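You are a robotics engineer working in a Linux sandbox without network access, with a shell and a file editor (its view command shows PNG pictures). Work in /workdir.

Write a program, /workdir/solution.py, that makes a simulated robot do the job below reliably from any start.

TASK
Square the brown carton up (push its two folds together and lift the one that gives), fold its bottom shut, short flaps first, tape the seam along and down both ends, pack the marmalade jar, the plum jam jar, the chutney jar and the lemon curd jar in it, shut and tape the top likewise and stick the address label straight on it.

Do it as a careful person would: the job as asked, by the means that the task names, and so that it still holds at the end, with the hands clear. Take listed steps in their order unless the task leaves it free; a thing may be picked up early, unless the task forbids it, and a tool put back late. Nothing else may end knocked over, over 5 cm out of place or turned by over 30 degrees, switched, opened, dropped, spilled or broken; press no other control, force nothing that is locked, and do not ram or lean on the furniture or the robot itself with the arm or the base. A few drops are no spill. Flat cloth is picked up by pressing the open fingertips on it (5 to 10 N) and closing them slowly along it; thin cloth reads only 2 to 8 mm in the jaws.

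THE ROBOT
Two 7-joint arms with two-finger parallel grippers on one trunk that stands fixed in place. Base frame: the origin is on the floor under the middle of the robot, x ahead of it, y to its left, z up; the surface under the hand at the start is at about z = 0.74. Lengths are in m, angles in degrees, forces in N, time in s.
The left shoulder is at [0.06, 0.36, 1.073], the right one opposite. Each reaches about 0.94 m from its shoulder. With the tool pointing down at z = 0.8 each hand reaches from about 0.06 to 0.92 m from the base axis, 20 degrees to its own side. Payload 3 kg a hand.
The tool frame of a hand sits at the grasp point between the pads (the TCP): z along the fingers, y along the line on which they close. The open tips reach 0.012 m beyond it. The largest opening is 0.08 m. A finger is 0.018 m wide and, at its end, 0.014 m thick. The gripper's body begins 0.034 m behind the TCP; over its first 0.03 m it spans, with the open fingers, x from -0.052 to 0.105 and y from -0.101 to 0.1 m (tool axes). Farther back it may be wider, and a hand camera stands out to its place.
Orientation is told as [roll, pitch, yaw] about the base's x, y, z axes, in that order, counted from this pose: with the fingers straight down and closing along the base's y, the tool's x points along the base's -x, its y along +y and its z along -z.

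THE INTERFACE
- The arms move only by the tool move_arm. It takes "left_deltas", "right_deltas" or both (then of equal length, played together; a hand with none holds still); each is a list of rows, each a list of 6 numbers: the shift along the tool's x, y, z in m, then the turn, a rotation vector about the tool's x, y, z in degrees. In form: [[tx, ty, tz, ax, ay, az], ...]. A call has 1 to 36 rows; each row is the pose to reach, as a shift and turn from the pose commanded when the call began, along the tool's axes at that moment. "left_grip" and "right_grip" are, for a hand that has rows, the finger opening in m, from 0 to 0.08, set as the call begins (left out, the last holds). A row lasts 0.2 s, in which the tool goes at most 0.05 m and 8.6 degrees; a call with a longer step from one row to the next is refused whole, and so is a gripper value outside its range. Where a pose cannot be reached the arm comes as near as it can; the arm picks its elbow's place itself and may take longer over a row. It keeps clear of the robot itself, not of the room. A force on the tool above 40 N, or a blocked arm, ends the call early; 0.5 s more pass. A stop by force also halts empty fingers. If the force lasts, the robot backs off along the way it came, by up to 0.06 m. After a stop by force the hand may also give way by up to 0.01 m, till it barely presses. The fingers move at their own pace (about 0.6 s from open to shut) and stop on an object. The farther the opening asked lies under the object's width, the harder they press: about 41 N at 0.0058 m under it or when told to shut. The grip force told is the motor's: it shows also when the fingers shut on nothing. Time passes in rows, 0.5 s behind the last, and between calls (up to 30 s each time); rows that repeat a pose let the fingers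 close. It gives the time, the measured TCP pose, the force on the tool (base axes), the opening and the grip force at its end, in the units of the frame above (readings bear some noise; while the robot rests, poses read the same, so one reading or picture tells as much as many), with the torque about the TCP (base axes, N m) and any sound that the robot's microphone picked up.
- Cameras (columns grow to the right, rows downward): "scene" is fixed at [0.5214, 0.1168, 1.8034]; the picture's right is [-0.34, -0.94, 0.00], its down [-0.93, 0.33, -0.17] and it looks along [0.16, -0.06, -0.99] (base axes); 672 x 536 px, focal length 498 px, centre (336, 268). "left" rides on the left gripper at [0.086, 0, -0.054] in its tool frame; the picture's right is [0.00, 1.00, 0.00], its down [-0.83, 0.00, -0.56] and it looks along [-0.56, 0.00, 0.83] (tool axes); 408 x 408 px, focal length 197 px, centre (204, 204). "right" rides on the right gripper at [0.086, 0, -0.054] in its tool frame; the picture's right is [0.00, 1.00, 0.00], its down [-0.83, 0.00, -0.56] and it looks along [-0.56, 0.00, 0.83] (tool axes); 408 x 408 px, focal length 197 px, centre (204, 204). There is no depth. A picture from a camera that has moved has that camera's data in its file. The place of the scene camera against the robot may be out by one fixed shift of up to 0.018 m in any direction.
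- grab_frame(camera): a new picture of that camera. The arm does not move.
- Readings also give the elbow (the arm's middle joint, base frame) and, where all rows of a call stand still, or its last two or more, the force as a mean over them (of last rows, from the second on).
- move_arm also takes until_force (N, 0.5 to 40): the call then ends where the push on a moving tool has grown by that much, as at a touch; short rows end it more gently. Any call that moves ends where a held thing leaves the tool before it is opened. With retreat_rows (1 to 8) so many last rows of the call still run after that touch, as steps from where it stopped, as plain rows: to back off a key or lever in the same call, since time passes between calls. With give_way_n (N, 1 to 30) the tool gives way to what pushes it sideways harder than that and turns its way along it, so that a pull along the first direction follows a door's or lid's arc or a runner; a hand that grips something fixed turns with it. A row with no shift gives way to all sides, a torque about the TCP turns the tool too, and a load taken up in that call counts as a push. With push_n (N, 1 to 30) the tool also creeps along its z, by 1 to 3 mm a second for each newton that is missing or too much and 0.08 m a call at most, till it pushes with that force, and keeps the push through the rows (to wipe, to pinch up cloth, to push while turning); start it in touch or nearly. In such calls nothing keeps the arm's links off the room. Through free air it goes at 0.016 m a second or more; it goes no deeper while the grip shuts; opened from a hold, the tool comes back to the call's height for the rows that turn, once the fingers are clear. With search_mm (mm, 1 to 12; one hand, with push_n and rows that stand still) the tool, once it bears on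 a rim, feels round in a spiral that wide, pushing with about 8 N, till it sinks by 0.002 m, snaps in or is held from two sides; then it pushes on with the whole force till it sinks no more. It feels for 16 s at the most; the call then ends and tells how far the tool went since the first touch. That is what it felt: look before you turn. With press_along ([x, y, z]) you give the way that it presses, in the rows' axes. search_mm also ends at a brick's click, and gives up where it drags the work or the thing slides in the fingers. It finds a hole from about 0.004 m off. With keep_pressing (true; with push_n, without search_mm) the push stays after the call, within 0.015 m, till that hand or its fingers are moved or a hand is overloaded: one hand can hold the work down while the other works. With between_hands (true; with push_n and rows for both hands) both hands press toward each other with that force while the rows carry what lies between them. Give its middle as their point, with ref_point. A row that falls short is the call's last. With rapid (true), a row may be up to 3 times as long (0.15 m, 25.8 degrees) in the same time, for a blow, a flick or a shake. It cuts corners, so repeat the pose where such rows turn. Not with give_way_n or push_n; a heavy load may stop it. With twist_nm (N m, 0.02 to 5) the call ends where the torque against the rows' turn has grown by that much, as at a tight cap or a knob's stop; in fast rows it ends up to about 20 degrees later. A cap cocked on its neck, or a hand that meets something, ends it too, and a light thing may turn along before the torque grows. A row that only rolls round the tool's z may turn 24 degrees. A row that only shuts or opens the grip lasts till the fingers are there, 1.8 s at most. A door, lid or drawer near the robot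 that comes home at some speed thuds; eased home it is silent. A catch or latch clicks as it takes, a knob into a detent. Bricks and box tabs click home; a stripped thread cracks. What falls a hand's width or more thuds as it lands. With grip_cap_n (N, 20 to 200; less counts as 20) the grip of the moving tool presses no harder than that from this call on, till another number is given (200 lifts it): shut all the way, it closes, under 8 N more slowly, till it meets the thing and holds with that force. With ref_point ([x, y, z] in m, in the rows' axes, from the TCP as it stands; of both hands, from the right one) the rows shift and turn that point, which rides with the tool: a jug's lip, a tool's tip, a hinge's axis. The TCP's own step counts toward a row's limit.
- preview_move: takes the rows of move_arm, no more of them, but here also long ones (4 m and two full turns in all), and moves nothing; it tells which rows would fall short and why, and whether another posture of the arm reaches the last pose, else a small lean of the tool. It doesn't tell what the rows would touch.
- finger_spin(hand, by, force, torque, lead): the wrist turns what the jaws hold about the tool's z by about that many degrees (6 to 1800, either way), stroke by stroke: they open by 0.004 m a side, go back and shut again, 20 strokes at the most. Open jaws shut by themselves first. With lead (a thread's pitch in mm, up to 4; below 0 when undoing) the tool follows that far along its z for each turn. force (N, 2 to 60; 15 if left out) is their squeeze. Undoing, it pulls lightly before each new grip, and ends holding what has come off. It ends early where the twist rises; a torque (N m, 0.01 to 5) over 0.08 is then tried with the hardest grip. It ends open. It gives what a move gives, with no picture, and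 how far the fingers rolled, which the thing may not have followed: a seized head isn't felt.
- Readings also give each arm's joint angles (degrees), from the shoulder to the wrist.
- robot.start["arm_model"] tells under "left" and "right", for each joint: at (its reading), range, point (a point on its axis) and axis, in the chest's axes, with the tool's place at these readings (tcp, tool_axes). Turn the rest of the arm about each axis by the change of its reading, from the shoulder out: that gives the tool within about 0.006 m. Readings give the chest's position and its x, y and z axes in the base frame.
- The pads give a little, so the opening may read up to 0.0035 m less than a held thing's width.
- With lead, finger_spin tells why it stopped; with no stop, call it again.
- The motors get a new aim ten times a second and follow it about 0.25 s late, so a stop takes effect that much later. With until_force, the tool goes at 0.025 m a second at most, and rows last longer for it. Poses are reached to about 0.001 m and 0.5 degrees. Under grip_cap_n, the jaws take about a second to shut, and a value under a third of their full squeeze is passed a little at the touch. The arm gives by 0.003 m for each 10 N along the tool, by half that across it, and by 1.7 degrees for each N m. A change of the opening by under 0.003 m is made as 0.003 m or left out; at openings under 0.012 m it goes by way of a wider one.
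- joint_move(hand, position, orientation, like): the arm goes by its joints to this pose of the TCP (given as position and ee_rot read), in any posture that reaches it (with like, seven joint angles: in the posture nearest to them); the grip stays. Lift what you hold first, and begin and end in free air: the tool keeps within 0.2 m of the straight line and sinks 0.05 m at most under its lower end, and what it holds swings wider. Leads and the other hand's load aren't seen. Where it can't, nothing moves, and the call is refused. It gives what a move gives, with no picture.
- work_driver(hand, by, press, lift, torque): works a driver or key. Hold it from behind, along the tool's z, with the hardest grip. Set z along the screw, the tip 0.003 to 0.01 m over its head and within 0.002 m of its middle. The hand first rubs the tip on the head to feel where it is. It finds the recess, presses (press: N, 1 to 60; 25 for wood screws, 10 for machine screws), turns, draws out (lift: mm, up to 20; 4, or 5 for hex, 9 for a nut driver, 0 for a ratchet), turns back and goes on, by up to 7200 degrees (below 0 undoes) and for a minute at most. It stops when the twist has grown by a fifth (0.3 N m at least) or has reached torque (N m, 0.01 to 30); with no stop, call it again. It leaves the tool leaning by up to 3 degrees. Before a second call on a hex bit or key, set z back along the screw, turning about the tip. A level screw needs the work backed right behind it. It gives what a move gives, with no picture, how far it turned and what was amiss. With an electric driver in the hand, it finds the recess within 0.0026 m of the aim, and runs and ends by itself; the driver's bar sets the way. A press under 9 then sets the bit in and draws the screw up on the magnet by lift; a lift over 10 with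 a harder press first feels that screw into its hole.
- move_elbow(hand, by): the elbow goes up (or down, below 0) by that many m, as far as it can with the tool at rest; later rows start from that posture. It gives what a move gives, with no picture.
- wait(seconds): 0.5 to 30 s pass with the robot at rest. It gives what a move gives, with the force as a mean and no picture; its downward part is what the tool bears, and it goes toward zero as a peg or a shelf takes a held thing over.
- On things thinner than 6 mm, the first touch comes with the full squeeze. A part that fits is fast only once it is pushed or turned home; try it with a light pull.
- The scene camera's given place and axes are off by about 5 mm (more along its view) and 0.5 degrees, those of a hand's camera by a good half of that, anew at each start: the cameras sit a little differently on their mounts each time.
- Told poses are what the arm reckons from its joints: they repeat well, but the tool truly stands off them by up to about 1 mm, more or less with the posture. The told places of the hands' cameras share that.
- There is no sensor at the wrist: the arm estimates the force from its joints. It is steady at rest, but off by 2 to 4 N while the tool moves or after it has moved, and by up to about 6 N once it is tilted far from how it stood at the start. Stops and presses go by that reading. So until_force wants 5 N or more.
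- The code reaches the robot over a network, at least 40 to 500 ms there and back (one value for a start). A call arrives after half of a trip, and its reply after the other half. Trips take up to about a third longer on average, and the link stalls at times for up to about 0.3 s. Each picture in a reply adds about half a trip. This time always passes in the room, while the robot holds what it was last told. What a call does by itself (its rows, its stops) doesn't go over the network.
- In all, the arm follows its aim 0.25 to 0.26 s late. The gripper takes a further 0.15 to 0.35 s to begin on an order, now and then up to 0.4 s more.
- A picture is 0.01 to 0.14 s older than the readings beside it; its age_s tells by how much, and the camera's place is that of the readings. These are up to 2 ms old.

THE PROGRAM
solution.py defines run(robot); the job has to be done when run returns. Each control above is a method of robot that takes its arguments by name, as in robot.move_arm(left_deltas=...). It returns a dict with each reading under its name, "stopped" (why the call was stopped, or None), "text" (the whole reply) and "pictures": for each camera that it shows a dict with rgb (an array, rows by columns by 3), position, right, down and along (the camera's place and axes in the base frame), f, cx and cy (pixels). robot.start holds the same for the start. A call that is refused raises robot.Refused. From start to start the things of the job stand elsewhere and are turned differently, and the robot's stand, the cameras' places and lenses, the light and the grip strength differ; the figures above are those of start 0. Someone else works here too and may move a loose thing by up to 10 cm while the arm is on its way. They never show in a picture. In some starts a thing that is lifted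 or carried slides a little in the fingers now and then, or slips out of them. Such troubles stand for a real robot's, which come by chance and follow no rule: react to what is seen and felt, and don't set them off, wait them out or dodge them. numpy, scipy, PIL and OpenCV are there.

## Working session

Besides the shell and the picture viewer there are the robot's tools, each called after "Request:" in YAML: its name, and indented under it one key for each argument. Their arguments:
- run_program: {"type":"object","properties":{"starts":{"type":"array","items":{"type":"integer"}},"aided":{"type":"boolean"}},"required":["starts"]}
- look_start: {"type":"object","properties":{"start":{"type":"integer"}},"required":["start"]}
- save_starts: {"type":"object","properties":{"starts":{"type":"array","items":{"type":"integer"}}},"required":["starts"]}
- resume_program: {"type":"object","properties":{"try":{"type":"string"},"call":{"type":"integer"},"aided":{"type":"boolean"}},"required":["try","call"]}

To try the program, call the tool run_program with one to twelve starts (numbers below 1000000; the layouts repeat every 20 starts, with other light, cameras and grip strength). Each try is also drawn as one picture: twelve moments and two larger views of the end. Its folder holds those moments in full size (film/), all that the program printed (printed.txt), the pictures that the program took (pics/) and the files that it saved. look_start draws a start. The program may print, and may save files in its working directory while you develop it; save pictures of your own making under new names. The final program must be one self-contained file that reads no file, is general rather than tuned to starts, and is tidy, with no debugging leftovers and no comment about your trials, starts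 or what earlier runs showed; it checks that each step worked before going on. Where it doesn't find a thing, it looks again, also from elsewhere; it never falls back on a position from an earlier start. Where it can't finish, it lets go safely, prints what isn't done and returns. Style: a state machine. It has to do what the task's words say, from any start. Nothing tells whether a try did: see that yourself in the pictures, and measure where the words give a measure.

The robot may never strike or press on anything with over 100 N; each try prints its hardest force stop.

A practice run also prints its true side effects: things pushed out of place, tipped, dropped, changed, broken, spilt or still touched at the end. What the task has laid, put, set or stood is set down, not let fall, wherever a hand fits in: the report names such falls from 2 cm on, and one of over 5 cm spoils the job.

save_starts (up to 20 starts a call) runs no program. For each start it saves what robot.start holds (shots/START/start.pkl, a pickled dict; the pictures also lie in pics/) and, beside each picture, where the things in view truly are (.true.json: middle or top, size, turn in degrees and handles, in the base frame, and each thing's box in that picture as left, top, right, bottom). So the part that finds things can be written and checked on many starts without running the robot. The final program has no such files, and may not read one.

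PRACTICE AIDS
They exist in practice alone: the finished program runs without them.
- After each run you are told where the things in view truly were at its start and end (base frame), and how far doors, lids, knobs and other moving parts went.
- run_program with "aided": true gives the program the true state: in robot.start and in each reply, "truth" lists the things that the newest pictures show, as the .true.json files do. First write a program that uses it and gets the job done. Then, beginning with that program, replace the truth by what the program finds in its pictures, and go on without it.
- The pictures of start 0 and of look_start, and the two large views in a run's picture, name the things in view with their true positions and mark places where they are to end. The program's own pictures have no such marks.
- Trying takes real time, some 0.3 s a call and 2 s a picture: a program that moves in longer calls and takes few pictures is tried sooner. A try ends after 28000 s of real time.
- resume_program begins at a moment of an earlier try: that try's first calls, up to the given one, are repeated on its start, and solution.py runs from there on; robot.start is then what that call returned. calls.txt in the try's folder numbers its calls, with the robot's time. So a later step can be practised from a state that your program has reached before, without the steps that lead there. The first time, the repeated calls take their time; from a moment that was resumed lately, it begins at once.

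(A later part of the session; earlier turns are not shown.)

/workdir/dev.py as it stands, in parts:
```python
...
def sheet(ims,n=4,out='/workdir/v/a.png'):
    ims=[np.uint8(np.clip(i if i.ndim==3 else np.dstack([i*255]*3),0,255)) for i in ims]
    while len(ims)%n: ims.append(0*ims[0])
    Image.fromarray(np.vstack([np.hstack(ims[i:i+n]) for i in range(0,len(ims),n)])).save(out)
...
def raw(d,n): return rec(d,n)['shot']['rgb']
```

```bash
cd /workdir; cat src/b_pic.py src/c_match.py; cat dev.py; cat tr.sh; cat x.py
```

```text
# ---------------------------------------------------------------- pictures

WOOD = vec(205, 155, 85)
PAD_OUTLINE = np.array([(-4.5, -23.5), (-8.5, -20.5), (-20.5, 3.5), (-8.5, 24.5), (7.5, 24.5), (12.5, 14.5),
                        (11.5, 7.5), (17.5, -.5), (17.5, -12.5), (13.5, -22.5)])
PAD_SEEN_AT = vec(.044, .0385, .0937)
DIRECTIONS = 12
SHARP, BROAD = 1, 2.5
COLOURS = ('red', 'tray', 'tape', 'white', 'lid', 'gold', 'jam')


def ramp(value, low, high):
    return np.clip((value - low) / (high - low), 0, 1)


def blur(image, sigma):
    return cv2.GaussianBlur(image, (0, 0), sigma)


def grid(xs, ys, z=0.):
    """Points of a level grid, one row for each y."""
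    x, y = np.meshgrid(xs, ys)
    return np.dstack([x, y, np.full(x.shape, z)])


def peak(scores):
    """Column and row of the best score, to a fraction of a cell."""
    row, col = np.unravel_index(np.argmax(scores), scores.shape)

    def fine(line, i):
        if not 0 < i < len(line) - 1:
            return i
        return i + (line[i + 1] - line[i - 1]) / (2 * (2 * line[i] - line[i - 1] - line[i + 1]) + 1e-9)
    return vec(fine(scores[row], col), fine(scores[:, col], row))


def mount_error(shot):
    """How far a hand camera sits off its told place, from where it sees its open finger pads."""
    light = np.asarray(shot['rgb'], np.float32).max(2)
    pad = np.zeros((71, 71), np.uint8)
    cv2.fillPoly(pad, [np.int32((PAD_OUTLINE + 35) * 16)], 255, cv2.LINE_AA, 4)
    pad = np.float32(pad) / 255
    rim = blur(pad, 3) - pad
    seen = []
    for image in (light, light[:, ::-1]):
        window = image[228:342, 54:168]
        dark, bright = np.percentile(window, (3, 50))
        scores = cv2.matchTemplate(np.float32(ramp(window, dark, (dark + bright) / 2)), rim, cv2.TM_CCORR)
        seen.append(peak(scores) + (54 + 35.5, 228 + 35.5))
    (left, left_row), (right, right_row) = seen
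    right = light.shape[1] - right
    depth = 2 * PAD_SEEN_AT[0] * shot['f'] / (right - left)
    middle = vec((left + right) / 2 - shot['cx'], (left_row + right_row) / 2 - shot['cy'], shot['f'])
    error = PAD_SEEN_AT * (0, 1, 1) - middle * depth / shot['f']
    return error if np.linalg.norm(error) < .011 else np.zeros(3)


def even_exposure(rgb):
    """The picture as bright as it takes to give wood and card their usual shade."""
    tints = np.log((rgb + 3) / WOOD)
    wooden = np.ptp(tints, axis=2) < .15
    return np.float32(rgb * (WOOD[1] / np.percentile(rgb[wooden, 1], 60) if wooden.mean() > .05 else 1))


def calibration(shot, tool):
    """A hand camera's mount error and colour gains, from an open hand's view over the table."""
    mount = mount_error(shot)
    picture = Picture(shot, tool, OPEN, mount, 1)
    table = grid(np.arange(.56, .75, .01), np.arange(-.6, .5, .01), TABLE)
    colours = picture.sample(np.float32(shot['rgb']), table)[picture.sample(picture.clear, table) > .9]
    return mount, WOOD / np.median(colours, 0)


class Picture:
    """One frame of a hand camera with its corrected place and colours."""

    def __init__(self, shot, tool, gap, mount, gains):
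        self.rgb = even_exposure(np.float32(shot['rgb']) * gains)
        self.axes = np.array([shot['right'], shot['down'], shot['along']], float)
        self.eye = vec(*shot['position']) + mount @ self.axes
        self.focal = shot['f']
        self.centre = vec(shot['cx'], shot['cy']) - .5
        self.clear = self.free_view(tool, gap)

    def project(self, points, shifts=np.zeros(3)):
        """Columns and rows at which points show."""
        local, offset = np.float32((points - self.eye) @ self.axes.T), np.float32(shifts @ self.axes.T)
        scale = np.float32(self.focal) / np.maximum(local[..., 2] + offset[..., 2], np.float32(1e-3))
        return [(local[..., i] + offset[..., i]) * scale + np.float32(self.centre[i]) for i in (0, 1)]

    def free_view(self, tool, gap):
        """1 where the hand does not hide the view."""
        clear = np.ones(self.rgb.shape[:2], np.uint8)
        parts = [[(x, y, z) for x in (-.01, .024) for y in (-.1, .1) for z in (-.034, -.05)]]
        for side in (-1, 1):
            parts.append([(x * half, side * (gap / 2 + y), z) for x in (-1, 1)
                          for half, z, ys in ((.011, .014, (-.002, .012)), (.015, -.036, (0, .036))) for y in ys])
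        for part in parts:
            corners = np.column_stack(self.project(tool[0] + np.array(part) @ tool[1].T))
            cv2.fillConvexPoly(clear, cv2.convexHull(np.int32(corners)), 0)
        clear[[0, -1]] = clear[:, [0, -1]] = 0
        return np.float32(cv2.erode(clear, np.ones((5, 5))))

    def sample(self, image, points):
        """Values of an image at a grid of points in space."""
        return cv2.remap(image, *(np.clip(p, -9, 999) for p in self.project(points)), cv2.INTER_LINEAR)

    @cached_property
    def colours(self):
        """For each kind of surface, how much each pixel looks like it (0 to 1)."""
        red, green, blue = np.moveaxis(blur(self.rgb, .6) + 3, 2, 0)
        warm, yellow = np.log(red / green), np.log(green / blue)
        pale = np.maximum(ramp(blue, 95, 135) * ramp(yellow, .55, .4), ramp(warm, .21, .14) * ramp(green, 170, 200))
        checks = cv2.morphologyEx(np.float32(pale), cv2.MORPH_CLOSE, cv2.getStructuringElement(cv2.MORPH_ELLIPSE, (9, 9)))
        kinds = {'red': ramp(warm, .75, 1.05) * ramp(yellow, .75, .5),
                 'tray': ramp(warm, .45, .65) * ramp(yellow, .45, .3),
                 'tape': ramp(warm + .5 * yellow, .78, .98) * ramp(yellow, .6, .8),
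                 'white': ramp(warm, .25, .15) * ramp(yellow, .42, .28) * ramp(green, 110, 160),
                 'lid': checks,
                 'gold': ramp(warm, .5, .38) * ramp(yellow, .65, .8) * ramp(yellow, 1.25, 1.05),
                 'jam': ramp(np.hypot(warm - .27, yellow - .58), .15, .3) * ramp(np.hypot(warm - .7, yellow - .17), .2, .35)}
        return {kind: np.float32(share * self.clear) for kind, share in kinds.items()}

    @cached_property
    def edges(self):
        """Thin maps of the sharp edges, one for each direction of the edge's normal."""
        sharp = blur(self.rgb, .9) - .8 * blur(self.rgb, 3)
        sharp *= 160 / (blur(self.rgb.mean(2), 4) + 30)[..., None]
        dx, dy = cv2.Scharr(sharp, -1, 1, 0) / 32, cv2.Scharr(sharp, -1, 0, 1) / 32
        maps = []
        for k in range(DIRECTIONS):
            c, s = cosd(180 * k / DIRECTIONS), sind(180 * k / DIRECTIONS)
            across = np.linalg.norm(c * dx + s * dy, axis=2)
            along = np.linalg.norm(c * dy - s * dx, axis=2)
            beside = [cv2.warpAffine(across, vec(1, 0, d * c, 0, 1, d * s).reshape(2, 3), across.shape[::-1])
                      for d in (-1, 1)]
            strength = np.maximum(across - 2 * along - .4, 0) * (across >= np.maximum(*beside))
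            maps.append(np.float32(strength / (strength + 1.5) * self.clear))
        return maps

    @cached_property
    def fields(self):
        """The edge and colour maps one under the other, spread narrowly and widely."""
        return {sigma: np.vstack([2.5 * sigma * (blur(m, sigma) - blur(m, 3 * sigma)) * self.clear for m in self.edges]
                                 + [blur(self.colours[kind], sigma) * self.clear for kind in COLOURS])
                for sigma in (SHARP, BROAD)}


# ---------------------------------------------------------------- matching shapes to pictures

EDGE = -1


class Shape:
    """What a thing looks like, as weighted marks in its own frame: edges and coloured spots."""

    def __init__(self):
        self.marks = np.zeros((0, 8))
        self.panels = []

    def add(self, points, tangent, kind, weight):
        self.marks = np.vstack([self.marks, np.hstack([points, np.tile([*tangent, kind, weight], (len(points), 1))])])

    def line(self, start, end, weight=1., spacing=.008):
        count = math.ceil(np.linalg.norm(end - start) / spacing)
        points = start + np.outer((np.arange(count) + .5) / count, end - start)
        self.add(points, end - start, EDGE, weight)
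        return points

    def border(self, start, end, colour, inward, edge=1.):
        """An edge with a colour on its inward side and not on the other."""
        points = self.line(start, end, edge)
        for side in (1, -1):
            self.add(points + side * inward, UP, COLOURS.index(colour), side)

    def patch(self, corners, z, colour, edge=.5, margin=.004):
        """A level patch of one colour with its corners anticlockwise."""
        corners = np.array([(x, y, z) for x, y in corners])
        for start, end in zip(corners, np.roll(corners, -1, 0)):
            self.border(start, end, colour, margin * unit(np.cross(UP, end - start)), edge)
        return self

    def panel(self, corner, along, across):
        """A sheet of card that shows its rim and hides what is behind it."""
        first = len(self.marks)
        for start, run in ((corner, along), (corner + across, along), (corner, across), (corner + along, across)):
            self.line(start, start + run)
        into = np.linalg.inv([along, across, unit(np.cross(along, across))])
        self.panels.append((corner, into, slice(first, len(self.marks))))

    def seen_from(self, eye):
        """The marks that no panel hides. A panel seen edge-on shows one line only, so its rim counts for less."""
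        marks, shown = self.marks.copy(), np.ones(len(self.marks), bool)
        for corner, into, rim in self.panels:
            start, end = (marks[:, :3] - corner) @ into, (eye - corner) @ into
            marks[rim, 7] *= np.interp(abs(end[2]), [.01, .04], [.4, 1])
            share = start[:, 2] / (start[:, 2] - end[2] + 1e-12)
            hit = (start + share[:, None] * (end - start))[:, :2]
            shown &= ~((share > .012) & (share < 1) & (abs(hit - .5) < .5).all(1))
        return marks[shown]


def oblong(u0, u1, w0, w1):
    return [(u0, w0), (u1, w0), (u1, w1), (u0, w1)]


def circle(radius, u=0., w=0.):
    return [(u + radius * cosd(a), w + radius * sind(a)) for a in range(0, 360, 18)]


def agreement(pictures, shape, place, shifts=np.zeros((1, 3)), sigma=SHARP):
    """How well the pictures show the shape at a place, for each shift, and how much of it is in view."""
    axes, origin = turn(UP, place.yaw), place.at(z=0)
    total, in_view = 0., 0.
    for picture in pictures:
        marks = shape.seen_from((picture.eye - origin) @ axes)
        points = origin + marks[:, :3] @ axes.T
        run = np.subtract(picture.project(points + .05 * marks[:, 3:6] @ axes.T), picture.project(points))
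        direction = np.round(np.arctan2(run[1], run[0]) / np.pi * DIRECTIONS + DIRECTIONS / 2) % DIRECTIONS
        layer = np.where(marks[:, 6] == EDGE, direction, DIRECTIONS + marks[:, 6])
        height, width = picture.clear.shape
        cols, rows = picture.project(points, shifts[:, None])
        values = cv2.remap(picture.fields[sigma], np.clip(cols, 0, width - 1),
                           np.clip(rows, 0, height - 1) + np.float32(layer * height), cv2.INTER_LINEAR)
        total = total + values @ np.float32(marks[:, 7])
        in_view += picture.sample(picture.clear, points[None])[0] @ np.maximum(marks[:, 7], 0)
    return total, in_view


def best_of(findings):
    """Of some pairs of a thing and its score, the one that scores highest."""
    return max(findings, key=lambda pair: pair[1])


def candidates(pictures, shape, near, reach, swing, cell, sigma):
    """The best place at each heading within a reach and a swing, best first, with its score."""
    steps = np.arange(-round(reach / cell), round(reach / cell) + 1) * cell
    shifts = grid(steps, steps).reshape(-1, 3)
    pitch = math.degrees(1.5 * cell / np.linalg.norm(shape.marks[:, :2], axis=1).max())
    found = []
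    for yaw in near.yaw + pitch * np.arange(-round(swing / pitch), round(swing / pitch) + 1):
        scores = agreement(pictures, shape, replace(near, yaw=yaw), shifts, sigma)[0]
        x, y, _ = shifts[np.argmax(scores)]
        found.append((Place(near.x + x, near.y + y, yaw), scores.max()))
    return sorted(found, key=lambda pair: -pair[1])


def refine(pictures, shape, place, swing):
    for cell, sigma in ((.002, BROAD), (.001, SHARP), (.0004, SHARP)):
        place, score = candidates(pictures, shape, place, 3 * cell, swing * cell / .002, cell, sigma)[0]
    return place, score


def locate(pictures, shape, near, reach, swing):
    """The place that fits the pictures best, and the share of the shape that they confirm there."""
    rough = candidates(pictures, shape, near, reach, swing, .005, BROAD)[:4]
    place, score = best_of(refine(pictures, shape, place, min(swing, 3)) for place, _ in rough)
    return place, score / max(agreement(pictures, shape, place)[1], 1)
import glob,pickle,json,sys,numpy as np,cv2
from PIL import Image
def build():
    src=''.join(open(f).read() for f in sorted(glob.glob('/workdir/src/*.py'))); open('/workdir/job.py','w').write(src)
build()
sys.path.insert(0,'/workdir')
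from job import *
CAM=vec(.086,0,-.054); CAX=np.array([[0,1,0],[-.8268,0,-.5625],[-.5625,0,.8268]])
def shot(name):
    d=json.load(open(name+'.json')); d['rgb']=np.array(Image.open(name+'.png').convert('RGB')); return d
def toolof(s):
    R=np.array([s['right'],s['down'],s['along']]).T@CAX; return vec(*s['position'])-R@CAM,R
def things(n):
    T={}
    for f in sorted(glob.glob('/workdir/shots/%d/pics/*.true.json'%n)):
        for t in json.load(open(f))['things']: T[t['name']]=t
    return T
def pic(name,gap=.08,cal=None,gains=None):
    s=shot(name); c=shot(cal) if cal else s; m=mount_error(c)
    if gains is None:
        p=Picture(c,toolof(c),.08,m,1); X,Y=np.meshgrid(np.arange(.56,.75,.01),np.arange(-.6,.5,.01)); P=np.stack([X,Y,0*X+TABLE],-1)
        gains=WOOD/np.median(p.sample(p.rgb,P)[p.sample(p.clear,P)>.9],0)
    return Picture(s,toolof(s),gap,m,gains)
def sheet(ims,n=4,out='/workdir/v/a.png'):
    ims=[np.uint8(np.clip(i if i.ndim==3 else np.dstack([i*255]*3),0,255)) for i in ims]
    while len(ims)%n: ims.append(0*ims[0])
    Image.fromarray(np.vstack([np.hstack(ims[i:i+n]) for i in range(0,len(ims),n)])).save(out)
def solution(tail):
    open('/workdir/solution.py','w').write(open('/workdir/job.py').read()+open('/workdir/spy.py').read()+tail)
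def records(d):
    L=pickle.load(open(d+'/log.pkl','rb')); fs=[f[:-5] for f in sorted(glob.glob(d+'/pics/*.json'),key=lambda f:int(f.split('/')[-1].split('_')[0])) if not f.split('/')[-1].startswith('000') and not f.endswith('.true.json')]
    for e,f in zip(L,fs): e['file']=f
    return L
def rec(d,n): return pickle.load(open('/workdir/runs/%s/shot_%03d.pkl'%(d,n),'rb'))
def toolr(r,h): return vec(*r[h+'_position']),Rotation.from_euler('xyz',r[h+'_ee_rot'],degrees=True).as_matrix()@DOWNWARD
def cams(d):
    c={}
    for f in sorted(glob.glob('/workdir/runs/%s/state_*.pkl'%d))[::-1][:1]:
        c={h:v[1] for h,v in pickle.load(open(f,'rb'))['job'][1]['cameras'][1].items()}
    for n in shots(d)[:2] if len(c)<2 else ():
        e=rec(d,n); c.setdefault(e['cam'],calibration(e['shot'],toolr(e['reading'],e['cam'])))
    return c
def P(d,n):
    e=rec(d,n); h=e['cam']; r=e['reading']
    tool=vec(*r[h+'_position']),Rotation.from_euler('xyz',r[h+'_ee_rot'],degrees=True).as_matrix()@DOWNWARD
    return Picture(e['shot'],tool,r[h+'_finger_gap'],*cams(d)[h])
def G(d,n): return [Carton(Place(*g[:3]),*g[3:]) for g in rec(d,n)['guesses']]
def draw(p,c,scale=1):
    im=cv2.resize(np.uint8(np.clip(p.rgb,0,255)),None,fx=scale,fy=scale,interpolation=cv2.INTER_CUBIC).copy()
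    if c is None: return im
    sh,pl=(c.shape,c.place) if isinstance(c,Carton) else c
    ax,o=turn(UP,pl.yaw),pl.at(z=0); m=sh.seen_from((p.eye-o)@ax); x,y=p.project(o+m[:,:3]@ax.T)
    for a,b in zip(x,y):
        if abs(a)<999 and abs(b)<999: cv2.circle(im,(int((a+.5)*scale),int((b+.5)*scale)),1,(0,0,255),-1)
    return im
def shots(d):
    import os
    return sorted(int(f[5:8]) for f in os.listdir('/workdir/runs/'+d) if f.startswith('shot_'))
def raw(d,n): return rec(d,n)['shot']['rgb']
#!/bin/bash
# tr.sh dir from [to] : compact trace between calls
awk -v a=$2 -v b=${3:-9999} '/^==/{n=$4} /^   [0-9]/{n=$1} n>=a&&n<=b' runs/$1/trace.txt | sed 's/STOP stopped in row/STOP row/; s/: the force on the tool changed.*/ touch/; s/, /,/g; s/  */ /g' | cut -c1-${W:-170}
"""experiment: x.py 'run_start' call  < body (has job, arms, spy)"""
import sys
from dev import *
body=''.join('        '+l for l in sys.stdin)
solution('''
def run(robot):
    def experiment(job):
        arms=job.arms; spy=job.robot; say=spy.say
%s
        raise _Halt('experiment')
    state=_pk.load(open('/workdir/runs/%s/state_%03d.pkl','rb'))['state']
    Job.experiment=experiment
    _drive(robot,resume=(%r,%d),first='experiment')
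'''%(body,sys.argv[1],int(sys.argv[2]),sys.argv[1],int(sys.argv[2])))
```

```bash
cd /workdir; W=200 ./tr.sh 078_start213 0 60; ls runs/078_start213 | head -100 | tr '\n' ' '
```

```text
== survey call 0 t0
 1 t2.4 m L [0.379,0.2,1.2] F[-0.6,0.7,0.1] g0.0801 q[5,-38,16,134,10,83,17] 
 3 t5.6 m R [0.38,-0.32,1.2] F[-0.2,-0.3,0.0] g0.0801 q[20,-44,-9,138,-6,85,14] 
 . locate (0.5004 -0.1110 -106.4) q0.20 2.1s
 . locate (0.5916 -0.1390 -106.1) q0.10 2.1s
 . locate (0.5496 -0.3926 2.2) q0.41 2.0s
 . locate (0.4690 0.3084 -11.3) q0.36 1.1s
 . locate (0.6556 0.2014 10.5) q0.32 0.2s
 . locate (0.7920 -0.1074 -13.7) q0.29 1.3s
 . locate (0.4204 0.2758 0.0) q0.59 0.0s
 . locate (0.5004 0.2604 0.0) q0.41 0.0s
 . locate (0.5160 0.3400 0.0) q0.34 0.0s
 . locate (0.4376 0.3558 0.0) q0.26 0.0s
== inspect call 4 t6
 5 t18.4 m L [0.534,0.004,1.07] F[-0.5,-0.1,-0.7] g0.0801 q[20,8,18,109,-3,63,-68] R [0.467,-0.226,1.069] F[-1.0,-0.8,0.2] g0.0801 q[40,-22,-20,140,-9,61,-48] 
 . recognise (0.4984 -0.1154 -106.2) lying skew 4 flaps [0,0,0,0] q0.147
 true {'bottom_c': [0.448,-0.098,0.7465],'yaw': -106.3,'bottom': [0,0,0,None],'top_c': [0.545,-0.127,0.7465],'top': [0,0,0,0],'skew': 2} 0.5s
== shove call 7 t18
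 8 t24.6 m L [0.499,-0.115,0.891] F[1.2,-1.1,1.3] g0.0801 q[32,30,17,105,-12,46,-37] R [0.48,-0.55,1.1] F[0.1,-1.5,1.3] g0.0801 q[14,-20,-35,132,-13,66,-14] 
 9 t26.3 m L [0.498,-0.116,0.791] F[-1.1,-0.8,0.6] g0.0801 q[34,41,14,104,-15,37,-34] 
 10 t27.9 m L [0.499,-0.116,0.776] F[-0.3,2.2,1.1] g0.0801 q[34,43,14,103,-16,36,-34] 
 11 t30.3 m L [0.499,-0.116,0.765] F[-2.5,0.5,0.5] g0.0801 q[35,44,13,102,-16,35,-34] STOP row 8 (left hand) touch
 12 t32.1 m L [0.499,-0.116,0.765] F[-2.7,2.8,12.2] g0.0801 q[35,45,13,102,-16,35,-34] 
 13 t36.6 m L [0.471,-0.121,0.765] F[0.9,-1.6,7.8] g0.0799 q[36,43,13,106,-16,33,-29] 
 14 t39.2 m L [0.469,-0.12,0.84] F[-1.1,0.1,0.4] g0.0801 q[34,34,16,109,-14,39,-30] 
== inspect call 14 t39
 15 t42.9 m L [0.499,-0.005,1.071] F[0.2,1.1,-1.0] g0.0801 q[20,4,20,113,-2,63,-63] R [0.441,-0.238,1.07] F[0.0,-1.5,1.5] g0.0801 q[40,-28,-21,145,-11,62,-49] 
 . recognise (0.4762 -0.1234 -105.6) lying skew 5 flaps [0,0,0,0] q0.144
 true {'bottom_c': [0.4255,-0.107,0.7465],'yaw': -105.7,'bottom': [0,0,0,None],'top_c': [0.523,-0.134,0.7465],'top': [0,0,0,0],'skew': 2} 0.7s
== square call 17 t43
 18 t52.4 m L [0.53,0.067,0.902] F[-1.5,0.0,0.6] g0.0000 q[26,15,5,127,6,37,101] R [0.424,-0.312,0.895] F[-0.4,-0.9,-0.8] g0.0000 q[34,-12,-28,161,-17,32,-53] 
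 21 t57.8 m L [0.529,0.067,0.778] F[-0.9,-0.1,1.0] g0.0000 q[27,31,5,126,6,22,100] R [0.423,-0.312,0.775] F[1.0,-1.7,0.1] g0.0000 q[31,16,-18,159,12,8,-73] 
 22 t59.4 m L [0.53,0.067,0.755] F[-1.1,-1.2,1.3] g0.0000 q[27,34,5,125,6,20,100] R [0.423,-0.312,0.755] F[-0.5,-0.5,2.5] g0.0000 q[26,20,-13,157,14,5,-75] 
 23 t62.5 m L [0.527,0.06,0.756] F[4.7,18.8,-0.3] g0.0000 q[28,34,4,124,6,21,101] R [0.424,-0.302,0.772] F[-4.1,-21.4,1.2] g0.0000 q[33,17,-18,158,12,9,-70] 
 24 t66.0 m L [0.525,0.052,0.764] F[0.0,0.8,-0.1] g0.0000 q[28,33,5,124,7,21,100] R [0.429,-0.293,0.832] F[-0.2,-2.6,-0.8] g0.0057 q[52,6,-39,156,-16,27,-46] STOP row 13 (right hand): the force on the
 SETBACK stopped in row 13 (right hand): the force on the tool passed its limit at 40 N (the readings are from after the stop); the commanded pose is now the measured one
== recover call 24 t66
 25 t67.7 m R [0.428,-0.294,0.831] F[-1.5,-7.0,0.8] g0.0178 q[52,6,-39,156,-17,27,-46] 
 26 t69.3 m R [0.43,-0.288,0.861] F[-0.4,-6.0,-0.9] g0.0178 q[52,-1,-39,155,-21,33,-42] 
 27 t72.0 m R [0.429,-0.288,1.061] F[0.9,-1.9,-0.5] g0.0180 q[49,-30,-30,144,-26,72,-41] 
 28 t73.7 m L [0.524,0.049,0.765] F[-0.9,0.2,0.9] g0.0121 q[28,33,5,124,7,21,100] 
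 29 t75.3 m L [0.524,0.052,0.793] F[-2.0,-1.8,0.1] g0.0121 q[28,29,5,126,7,24,100] 
 30 t78.5 m L [0.524,0.054,1.061] F[-2.6,-1.0,-0.1] g0.0121 q[27,1,5,119,6,58,103] 
 31 t81.4 m L [0.447,0.15,1.1] F[-1.7,-1.3,1.1] g0.0121 q[29,-20,0,136,0,64,28] R [0.479,-0.551,1.1] F[0.8,-1.5,0.4] g0.0180 q[28,-25,-48,131,-19,67,-9] 
 32 t83.4 j R [0.48,-0.55,1.1] F[-0.3,-1.5,0.3] g0.0180 q[3,-18,-25,132,-8,65,-18] 
== inspect call 32 t83
 33 t87.6 m L [0.522,-0.084,1.112] F[-2.7,-0.5,1.1] g0.0801 q[38,15,6,93,-2,72,-72] R [0.416,-0.297,1.11] F[2.2,-1.2,1.2] g0.0794 q[23,-36,-11,146,-7,69,-46] 
 . recognise (0.4658 -0.1316 -106.0) lying skew 6 flaps [0,0,0,0] q0.152
 true {'bottom_c': [0.4205,-0.119,0.7495],'yaw': -106.3,'bottom': [0,0,0,0],'top_c': [0.5175,-0.147,0.7495],'top': [0,0,0,0],'skew': 4} 0.9s
== square call 35 t88
 36 t96.5 m L [0.518,0.057,0.902] F[-0.6,0.0,-0.1] g0.0000 q[47,14,-14,128,15,37,96] R [0.412,-0.321,0.896] F[0.0,-0.9,-0.6] g0.0000 q[22,-13,-17,163,-14,32,-56] 
 39 t101.8 m L [0.519,0.055,0.778] F[-1.3,1.0,0.4] g0.0000 q[42,31,-8,126,24,23,88] R [0.413,-0.32,0.775] F[0.2,-2.4,-0.1] g0.0000 q[21,14,-13,161,-4,7,-61] 
 40 t103.4 m L [0.519,0.056,0.756] F[-1.1,-0.5,-0.4] g0.0000 q[41,34,-7,125,25,21,87] R [0.413,-0.32,0.755] F[0.7,-2.2,0.7] g0.0000 q[19,19,-11,160,-4,3,-62] 
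 41 t106.6 m L [0.518,0.05,0.756] F[2.7,19.9,2.1] g0.0000 q[43,34,-8,124,24,22,89] R [0.415,-0.311,0.773] F[-6.0,-23.7,5.8] g0.0000 q[24,15,-14,160,-1,8,-62] 
 42 t114.7 m L [0.525,-0.082,0.816] F[0.8,0.3,-0.5] g0.0000 q[7,46,29,105,55,47,46] R [0.418,-0.293,0.903] F[0.5,-1.5,0.4] g0.0000 q[38,-7,-23,153,-23,50,-30] 
 43 t118.2 m L [0.543,-0.047,0.755] F[-1.6,-2.1,2.0] g0.0000 q[25,44,13,106,38,32,64] R [0.399,-0.331,0.876] F[0.1,-1.7,-0.7] g0.0000 q[35,-6,-25,157,-28,46,-30] 
 44 t121.4 m L [0.551,-0.027,0.995] F[-2.1,-1.5,2.9] g0.0000 q[23,17,10,110,31,55,76] R [0.389,-0.348,1.015] F[0.2,-2.8,-0.2] g0.0000 q[35,-29,-23,152,-28,73,-34] 
== inspect call 44 t121
 45 t127.3 m L [0.522,-0.083,1.112] F[-1.0,-0.5,3.0] g0.0801 q[21,16,26,93,-7,72,-69] R [0.416,-0.297,1.11] F[-0.4,-2.0,0.8] g0.0801 q[39,-39,-25,146,-16,71,-38] 
 . recognise (0.4634 -0.2032 -117.2) lying skew 60 flaps [0,0,0,0] q0.152
 true {'bottom_c': [0.4235,-0.1765,0.806],'yaw': -117.3,'bottom': [0,0,0,0],'top_c': [0.5105,-0.2215,0.806],'top': [None,0,0,0],'skew': 56} 0.8s
== stand call 47 t127
 48 t134.4 m L [0.328,-0.106,1.044] F[-1.4,0.0,3.7] g0.0801 q[-28,-48,82,154,-26,-33,-15] R [0.479,-0.55,1.099] F[0.8,1.5,1.2] g0.0801 q[20,-22,-40,132,-15,66,-12] 
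 49 t135.8 m L [0.327,-0.107,1.027] F[2.2,0.7,2.9] g0.0801 q[-30,-37,93,156,1,-33,-41] left hand out of reach,approached as far as the arm can: row 1 (row 1: joint 6 at its end (1 is at the shoulder);
 50 t136.9 m L [0.329,-0.106,1.022] F[-0.1,1.1,2.4] g0.0801 q[-31,-36,95,155,3,-33,-44] left hand out of reach,approached as far as the arm can: row 1 (row 1: joint 6 at its end (1 is at the shoulder)
 SETBACK the left hand cannot reach [ 0.37 -0.14 0.89]
== recover call 50 t137
 51 t138.3 m R [0.479,-0.55,1.099] F[-0.4,-1.2,0.4] g0.0801 q[20,-22,-40,132,-15,66,-12] 
 52 t140.0 m R [0.479,-0.55,1.13] F[-0.6,-0.9,-0.9] g0.0801 q[19,-23,-39,128,-15,70,-12] 
 53 t141.1 m R [0.48,-0.55,1.15] F[0.2,-2.9,-2.5] g0.0801 q[19,-23,-38,126,-15,73,-12] 
 54 t142.5 m L [0.329,-0.106,1.022] F[-0.3,1.4,2.6] g0.0801 q[-31,-36,95,155,3,-33,-44] 
 55 t144.2 m L [0.308,-0.089,1.036] F[1.6,3.4,3.1] g0.0801 q[-20,-35,86,160,5,-31,-45] 
 56 t145.3 m L [0.308,-0.088,1.06] F[-0.2,0.3,1.5] g0.0801 q[-13,-34,78,160,3,-27,-47] 
 57 t150.1 m L [0.448,0.15,1.101] F[-3.2,-1.6,-0.8] g0.0801 q[-18,-27,42,134,19,68,13] R [0.48,-0.55,1.1] F[-0.1,-1.1,0.2] g0.0801 q[20,-22,-41,131,-15,66,-12] 
 58 t152.5 j L [0.45,0.15,1.1] F[-1.8,0.3,1.0] g0.0801 q[24,-19,4,135,1,64,27] 
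 59 t154.1 j R [0.48,-0.55,1.1] F[-0.6,-1.3,0.3] g0.0801 q[3,-18,-26,132,-9,65,-17] 
== inspect call 59 t154
 60 t158.3 m L [0.536,-0.056,1.108] F[-0.8,1.2,0.2] g0.0801 q[33,14,9,95,-2,71,-77] R [0.42,-0.264,1.108] F[0.1,-2.3,1.6] g0.0801 q[25,-34,-9,145,-5,68,-42] 
 . recognise (0.4688 -0.2054 -117.0) lying skew 60 flaps [0,0,0,0] q0.134
 true {'bottom_c': [0.4235,-0.1765,0.806],'yaw': -117.3,'bottom': [0,0,0,0],'top_c': [0.5105,-0.2215,0.806],'top': [None,0,0,0],'skew': 56} 1.9s
calls.txt film film.png pics printed.txt shot_002.pkl shot_004.pkl shot_006.pkl shot_007.pkl shot_016.pkl shot_017.pkl shot_019.pkl shot_020.pkl shot_034.pkl shot_035.pkl shot_037.pkl shot_038.pkl shot_046.pkl shot_047.pkl shot_061.pkl shot_062.pkl shot_073.pkl shot_074.pkl shot_081.pkl shot_082.pkl shot_089.pkl shot_090.pkl shot_097.pkl shot_103.pkl shot_106.pkl shot_108.pkl shot_118.pkl shot_128.pkl shot_134.pkl shot_137.pkl shot_147.pkl shot_156.pkl shot_157.pkl shot_167.pkl shot_168.pkl shot_178.pkl shot_179.pkl shot_185.pkl shot_186.pkl shot_192.pkl shot_193.pkl shot_196.pkl shot_209.pkl shot_210.pkl shot_213.pkl shot_226.pkl shot_227.pkl shot_230.pkl shot_246.pkl shot_247.pkl shot_250.pkl shot_252.pkl shot_265.pkl shot_266.pkl shot_269.pkl shot_271.pkl shot_284.pkl shot_285.pkl shot_288.pkl shot_290.pkl solution.py state_000.pkl state_004.pkl state_007.pkl state_014.pkl state_017.pkl state_024.pkl state_032.pkl state_035.pkl state_044.pkl state_047.pkl state_050.pkl state_059.pkl state_062.pkl state_071.pkl state_074.pkl state_079.pkl state_082.pkl state_087.pkl state_090.pkl state_095.pkl state_102.pkl state_116.pkl state_118.pkl state_126.pkl state_128.pkl state_133.pkl state_145.pkl state_147.pkl state_154.pkl state_157.pkl state_165.pkl state_168.pkl state_176.pkl state_179.pkl 
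```

```bash
cd /workdir; W=210 ./tr.sh 078_start213 222 300 | grep -v "^ true" | cut -c1-200
```

```text
 222 t579.1 m L [0.496,-0.21,0.809] F[-0.9,-0.7,1.6] g0.0444 q[26,56,36,82,-37,54,43] STOP row 9 (left hand) touch
 223 t581.1 m L [0.495,-0.211,0.809] F[-1.6,0.1,3.7] g0.0563 q[26,56,36,82,-38,53,43] 
 224 t583.5 m L [0.495,-0.211,0.958] F[0.3,-0.7,2.2] g0.0563 q[23,44,40,81,-30,66,39] 
== inspect call 224 t584
 225 t587.1 m L [0.545,-0.055,1.034] F[-1.6,-0.4,1.9] g0.0801 q[-14,34,65,100,-33,68,-58] R [0.428,-0.264,1.033] F[1.1,-0.1,1.0] g0.0801 q[22,-27,-8,152,-4,55,-43] 
 . recognise (0.4864 -0.1602 -119.2) standing sealed skew 90 flaps [-64,-65,-67,-65] q0.171
 . locate (0.4356 -0.1833 -119.2) q0.24 0.0s
 . locate (0.4960 -0.2127 -119.2) q0.32 0.0s
 . locate (0.4860 -0.1149 -119.2) q0.02 0.0s
 . locate (0.5444 -0.1477 -119.2) q0.03 0.0s
== pack call 227 t587
 228 t593.3 m L [0.515,0.339,1.001] F[-2.0,-2.5,1.6] g0.0801 q[-111,24,115,140,-28,54,-6] R [0.479,-0.551,1.1] F[0.3,0.1,-1.0] g0.0801 q[-2,-17,-21,132,-7,65,-19] 
 229 t594.8 m L [0.516,0.339,0.912] F[-1.4,-0.6,0.9] g0.0801 q[-87,9,88,145,-16,36,-15] 
 . locate (0.5108 0.3416 0.0) q0.38 
 231 t597.4 m L [0.511,0.341,0.916] F[-1.6,-1.2,-0.6] g0.0801 q[-95,10,96,146,-16,36,-15] 
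 232 t599.2 m L [0.511,0.341,0.831] F[-0.9,0.2,1.3] g0.0680 q[-55,21,52,144,-38,27,0] 
 233 t600.8 m L [0.511,0.341,0.797] F[-1.9,-1.9,0.5] g0.0680 q[-47,26,42,142,-46,24,6] 
 234 t602.9 m L [0.511,0.342,0.797] F[-1.9,-1.6,0.4] g0.0451 q[-47,26,42,142,-46,24,6] 
 235 t604.6 m L [0.511,0.342,0.871] F[-1.1,-0.3,-1.1] g0.0000 q[-65,14,64,146,-26,30,-8] STOP row 5 (left hand): the held thing left the tool; the commanded pose is now the measured one
 SETBACK stopped in row 5 (left hand): the held thing left the tool; the commanded pose is now the measured one
== recover call 235 t605
 236 t606.5 m L [0.511,0.341,0.871] F[-0.2,-0.1,-2.0] g0.0000 q[-65,14,64,146,-26,30,-8] 
 237 t607.9 m R [0.48,-0.55,1.1] F[-1.8,-0.8,0.2] g0.0801 q[-2,-17,-21,132,-7,65,-19] 
 238 t609.5 m R [0.479,-0.55,1.13] F[0.0,-0.6,0.0] g0.0801 q[-2,-19,-20,128,-7,69,-19] 
 239 t610.6 m R [0.48,-0.55,1.15] F[0.0,-0.5,-0.7] g0.0801 q[-2,-19,-20,126,-7,72,-19] 
 240 t612.3 m L [0.511,0.341,0.871] F[0.0,-0.2,-2.0] g0.0121 q[-65,14,64,146,-26,30,-8] 
 241 t614.1 m L [0.51,0.341,0.901] F[-0.6,1.6,0.5] g0.0121 q[-79,5,80,147,-10,32,-19] 
 242 t616.6 m L [0.51,0.34,1.06] F[-2.5,-1.1,-1.9] g0.0121 q[-56,-28,54,137,26,63,-47] 
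 243 t618.8 m L [0.449,0.149,1.1] F[-1.6,0.3,-0.4] g0.0121 q[-45,-47,60,132,40,79,-4] R [0.48,-0.55,1.1] F[2.8,0.2,0.4] g0.0801 q[-2,-17,-21,132,-7,65,-19] 
 244 t621.9 j L [0.45,0.15,1.1] F[-1.7,-0.9,-0.6] g0.0121 q[24,-19,4,135,1,64,27] 
== inspect call 244 t622
 245 t626.0 m L [0.544,-0.055,1.073] F[-0.6,-0.3,-0.7] g0.0799 q[32,16,9,97,-3,67,-77] R [0.427,-0.264,1.073] F[-0.1,-1.1,-0.7] g0.0801 q[21,-30,-6,148,-3,62,-43] 
 . recognise (0.4860 -0.1606 -119.4) standing sealed skew 90 flaps [-62,-67,-66,-64] q0.169
 . locate (0.4301 -0.1837 -119.4) q0.17 0.0s
 . locate (0.4960 -0.2095 -119.4) q0.33 0.0s
 . locate (0.4670 -0.0999 -119.4) q0.02 0.0s
 . locate (0.5405 -0.1471 -119.4) q0.03 0.0s
== pack call 247 t626
 248 t632.2 m L [0.511,0.342,1.001] F[-3.2,-0.2,-0.8] g0.0799 q[10,-11,-8,142,-2,49,-26] R [0.48,-0.55,1.1] F[0.3,-0.4,0.3] g0.0801 q[-3,-17,-20,132,-6,65,-19] 
 249 t633.8 m L [0.511,0.342,0.911] F[-1.4,1.0,1.8] g0.0799 q[10,0,-8,146,0,34,-28] 
 . locate (0.5104 0.3240 0.0) q0.36 
 251 t636.3 m L [0.511,0.325,0.911] F[-2.1,0.6,0.6] g0.0799 q[11,0,-7,146,0,34,-26] 
 . locate (0.5116 0.3230 0.0) q0.39 
 253 t638.8 m L [0.512,0.323,0.916] F[-0.8,-0.2,0.3] g0.0799 q[12,-1,-7,146,0,35,-25] 
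 254 t640.5 m L [0.513,0.324,0.83] F[-1.7,-0.7,0.9] g0.0678 q[11,12,-6,146,4,22,-28] 
 255 t642.1 m L [0.514,0.324,0.808] F[-6.6,2.0,32.0] g0.0680 q[10,16,-4,145,10,19,-34] 
 256 t643.7 m L [0.517,0.324,0.81] F[-1.8,-0.1,23.1] g0.0000 q[12,16,-6,145,8,19,-31] STOP row 1 (left hand): the force on the tool passed its limit at 66 N (the readings are from after the stop); the
 SETBACK stopped in row 1 (left hand): the force on the tool passed its limit at 66 N (the readings are from after the stop); the commanded pose is now the measured one
== recover call 256 t644
 257 t645.0 m R [0.48,-0.55,1.1] F[1.4,-1.4,-0.1] g0.0801 q[-3,-17,-20,132,-6,65,-19] 
 258 t646.6 m R [0.479,-0.55,1.13] F[1.8,1.4,0.1] g0.0801 q[-3,-18,-19,128,-6,69,-19] 
 259 t647.7 m R [0.479,-0.55,1.15] F[-0.2,-0.5,0.0] g0.0801 q[-3,-19,-19,126,-6,72,-19] 
 260 t649.4 m L [0.518,0.325,0.81] F[-0.4,-0.1,2.8] g0.0121 q[10,16,-5,144,10,19,-33] 
 261 t651.2 m L [0.518,0.326,0.839] F[-1.5,0.6,-0.6] g0.0121 q[11,12,-6,145,7,24,-31] 
 262 t653.9 m L [0.518,0.329,1.059] F[-2.5,1.0,-0.1] g0.0121 q[10,-14,-7,136,0,58,-26] 
 263 t656.1 m L [0.45,0.155,1.102] F[-2.4,0.2,1.0] g0.0121 q[15,-20,11,135,5,64,24] R [0.48,-0.55,1.1] F[-0.4,-0.9,-0.4] g0.0801 q[-3,-17,-20,132,-6,65,-19] 
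== inspect call 263 t656
 264 t660.4 m L [0.545,-0.052,1.037] F[-3.5,-0.2,-0.3] g0.0801 q[24,18,18,101,-5,62,-76] R [0.428,-0.265,1.032] F[0.5,-0.3,0.9] g0.0801 q[20,-27,-5,152,-3,55,-44] 
 . recognise (0.4864 -0.1606 -119.2) standing sealed skew 90 flaps [-63,-65,-67,-64] q0.168
 . locate (0.4336 -0.1813 -119.2) q0.25 0.0s
 . locate (0.4958 -0.2129 -119.2) q0.30 0.0s
 . locate (0.4736 -0.1025 -119.2) q0.02 0.0s
 . locate (0.5428 -0.1417 -119.2) q0.02 0.0s
== pack call 266 t660
 267 t666.5 m L [0.512,0.327,0.999] F[-1.8,-0.8,3.7] g0.0801 q[4,-10,0,142,2,48,-26] R [0.48,-0.55,1.1] F[0.0,-1.2,-0.5] g0.0801 q[-4,-17,-19,132,-6,64,-20] 
 268 t668.0 m L [0.512,0.326,0.909] F[0.3,0.5,-0.1] g0.0801 q[4,0,0,146,2,34,-27] 
 . locate (0.5030 0.3028 0.0) q0.34 
 270 t670.5 m L [0.503,0.306,0.909] F[-1.9,0.4,0.6] g0.0801 q[6,-1,1,147,2,34,-24] 
 . locate (0.5030 0.3016 0.0) q0.33 
 272 t673.0 m L [0.503,0.304,0.915] F[-1.4,1.2,0.9] g0.0801 q[6,-2,2,147,2,35,-24] 
 273 t674.7 m L [0.503,0.303,0.83] F[-1.0,-0.2,2.4] g0.0680 q[6,12,2,147,2,21,-24] 
 274 t676.2 m L [0.506,0.302,0.808] F[-2.6,2.5,34.1] g0.0682 q[3,16,4,146,5,19,-27] 
 275 t677.7 m L [0.506,0.301,0.809] F[-2.9,-1.1,9.2] g0.0499 q[2,16,5,146,5,19,-28] STOP row 1 (left hand): the force on the tool passed its limit at 55 N (the readings are from after the stop); the c
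 SETBACK stopped in row 1 (left hand): the force on the tool passed its limit at 55 N (the readings are from after the stop); the commanded pose is now the measured one
== recover call 275 t678
 276 t679.1 m R [0.48,-0.55,1.1] F[-1.2,-1.5,0.7] g0.0801 q[-4,-17,-18,132,-6,64,-20] 
 277 t680.8 m R [0.48,-0.55,1.129] F[0.7,-0.3,0.9] g0.0801 q[-4,-18,-18,129,-6,69,-19] 
 278 t681.9 m R [0.48,-0.55,1.149] F[0.1,-1.3,-0.3] g0.0801 q[-4,-19,-18,126,-6,72,-19] 
 279 t683.6 m L [0.506,0.301,0.809] F[-0.5,-0.4,1.3] g0.0618 q[3,16,4,146,5,19,-27] 
 280 t685.2 m L [0.506,0.303,0.838] F[-1.8,0.7,-1.1] g0.0618 q[3,11,4,147,5,23,-27] 
 281 t688.0 m L [0.505,0.301,1.059] F[-1.4,0.9,0.2] g0.0618 q[2,-16,4,138,4,59,-26] 
 282 t689.6 m L [0.448,0.148,1.099] F[-1.1,0.7,0.7] g0.0618 q[6,-21,21,135,7,65,23] R [0.48,-0.55,1.101] F[1.1,0.3,-0.6] g0.0801 q[-4,-17,-18,132,-6,65,-20] 
== inspect call 282 t690
 283 t693.9 m L [0.543,-0.057,1.072] F[-1.7,0.9,-2.1] g0.0799 q[17,17,27,98,-9,67,-73] R [0.427,-0.265,1.072] F[-0.8,-0.8,0.2] g0.0801 q[19,-30,-4,148,-2,62,-44] 
 . recognise (0.4860 -0.1610 -119.4) standing sealed skew 90 flaps [-63,-65,-66,-64] q0.173
 . locate (0.4311 -0.1829 -119.4) q0.18 0.0s
 . locate (0.4960 -0.2123 -119.4) q0.33 0.0s
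 . locate (0.4674 -0.1005 -119.4) q0.02 0.0s
 . locate (0.5409 -0.1471 -119.4) q0.02 0.0s
== pack call 285 t694
 286 t699.8 m L [0.501,0.302,0.999] F[-1.6,-0.3,0.8] g0.0799 q[-2,-12,10,144,3,48,-24] R [0.48,-0.55,1.1] F[0.7,-1.1,-0.4] g0.0801 q[-5,-17,-18,132,-6,65,-20] 
 287 t701.4 m L [0.502,0.301,0.91] F[-1.1,0.3,0.6] g0.0799 q[-3,-1,10,148,0,33,-22] 
 . locate (0.4920 0.2912 0.0) q0.33 
 289 t703.9 m L [0.491,0.291,0.91] F[0.1,0.4,1.0] g0.0799 q[-2,-3,11,149,1,33,-21] 
 . locate (0.4930 0.2908 0.0) q0.33 
 291 t706.4 m L [0.492,0.29,0.915] F[-0.4,-0.3,-0.3] g0.0799 q[-2,-3,11,149,1,34,-21] 
 292 t708.2 m L [0.492,0.29,0.829] F[-1.4,-1.9,1.1] g0.0678 q[-1,11,9,149,-6,20,-16] 
 293 t709.8 m L [0.492,0.291,0.81] F[-1.1,-0.8,2.1] g0.0678 q[-1,14,8,149,-7,17,-15] STOP row 3 (left hand): the force on the tool passed its limit at 55 N (the readings are from after the stop); the 
 SETBACK stopped in row 3 (left hand): the force on the tool passed its limit at 55 N (the readings are from after the stop); the commanded pose is now the measured one
== recover call 293 t710
```

```bash
cd /workdir; python3 -c "
from dev import *
d='078_start213'
sheet([raw(d,n) for n in (2,230,246,250,252,269,271,288)],4)"
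```

```text
(no output)
```

View /workdir/v/a.png

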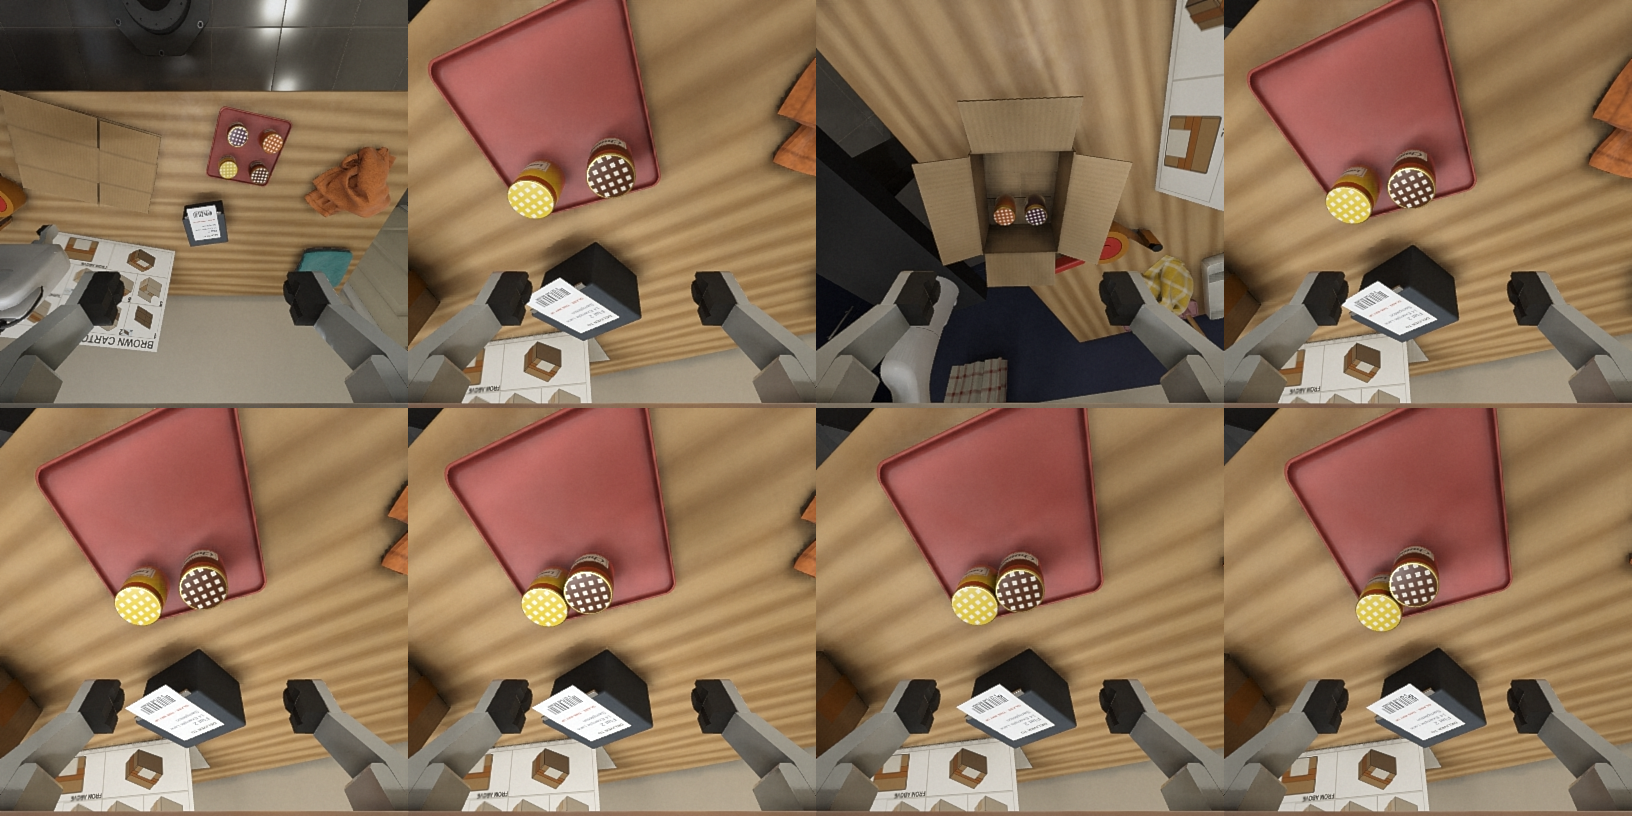

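```bash
cd /workdir; python3 an.py 078 | grep -A8 -E "226|228" | head -30; grep -n "== tumble" runs/078_start22[68]/trace.txt
```

```text
   take_gun@299 relook ['(0.5314 -0.5224 20.5) q0.61 0.2s', '(0.5314 -0.5228 19.9) q0.57 0.2s']
078_start222 minq 0.11
078_start224 minq 0.11
078_start225 minq 0.12
078_start226
   minq 0.12
   tumble@123 stopped in row 15 (left hand): the force on the tool passed its limit at 40 N
   pack@208 stopped in row 6 (left hand): the held thing left the tool
   take_label@349 relook ['(0.5456 0.1272 -3.5) q0.51 0.3s', '(0.5476 0.1272 -3.5) q0.51 0.3s']
078_start228
   minq 0.12
   tumble@125 joint_move it found no way there; nothing moved
   return_gun@314 heard: thud STOP stopped in ro
   return_gun@314 stopped in row 10 (right hand): the held thing left the tool
   tidy_gun@327 relook ['(0.4726 -0.5026 -9.4) q0.03 0.2s', '(0.4340 -0.5880 1.0) q0.60 9.6s']
runs/078_start226/trace.txt:160:== tumble call 123 t290
runs/078_start226/trace.txt:180:== tumble call 137 t319
runs/078_start228/trace.txt:162:== tumble call 125 t276
```

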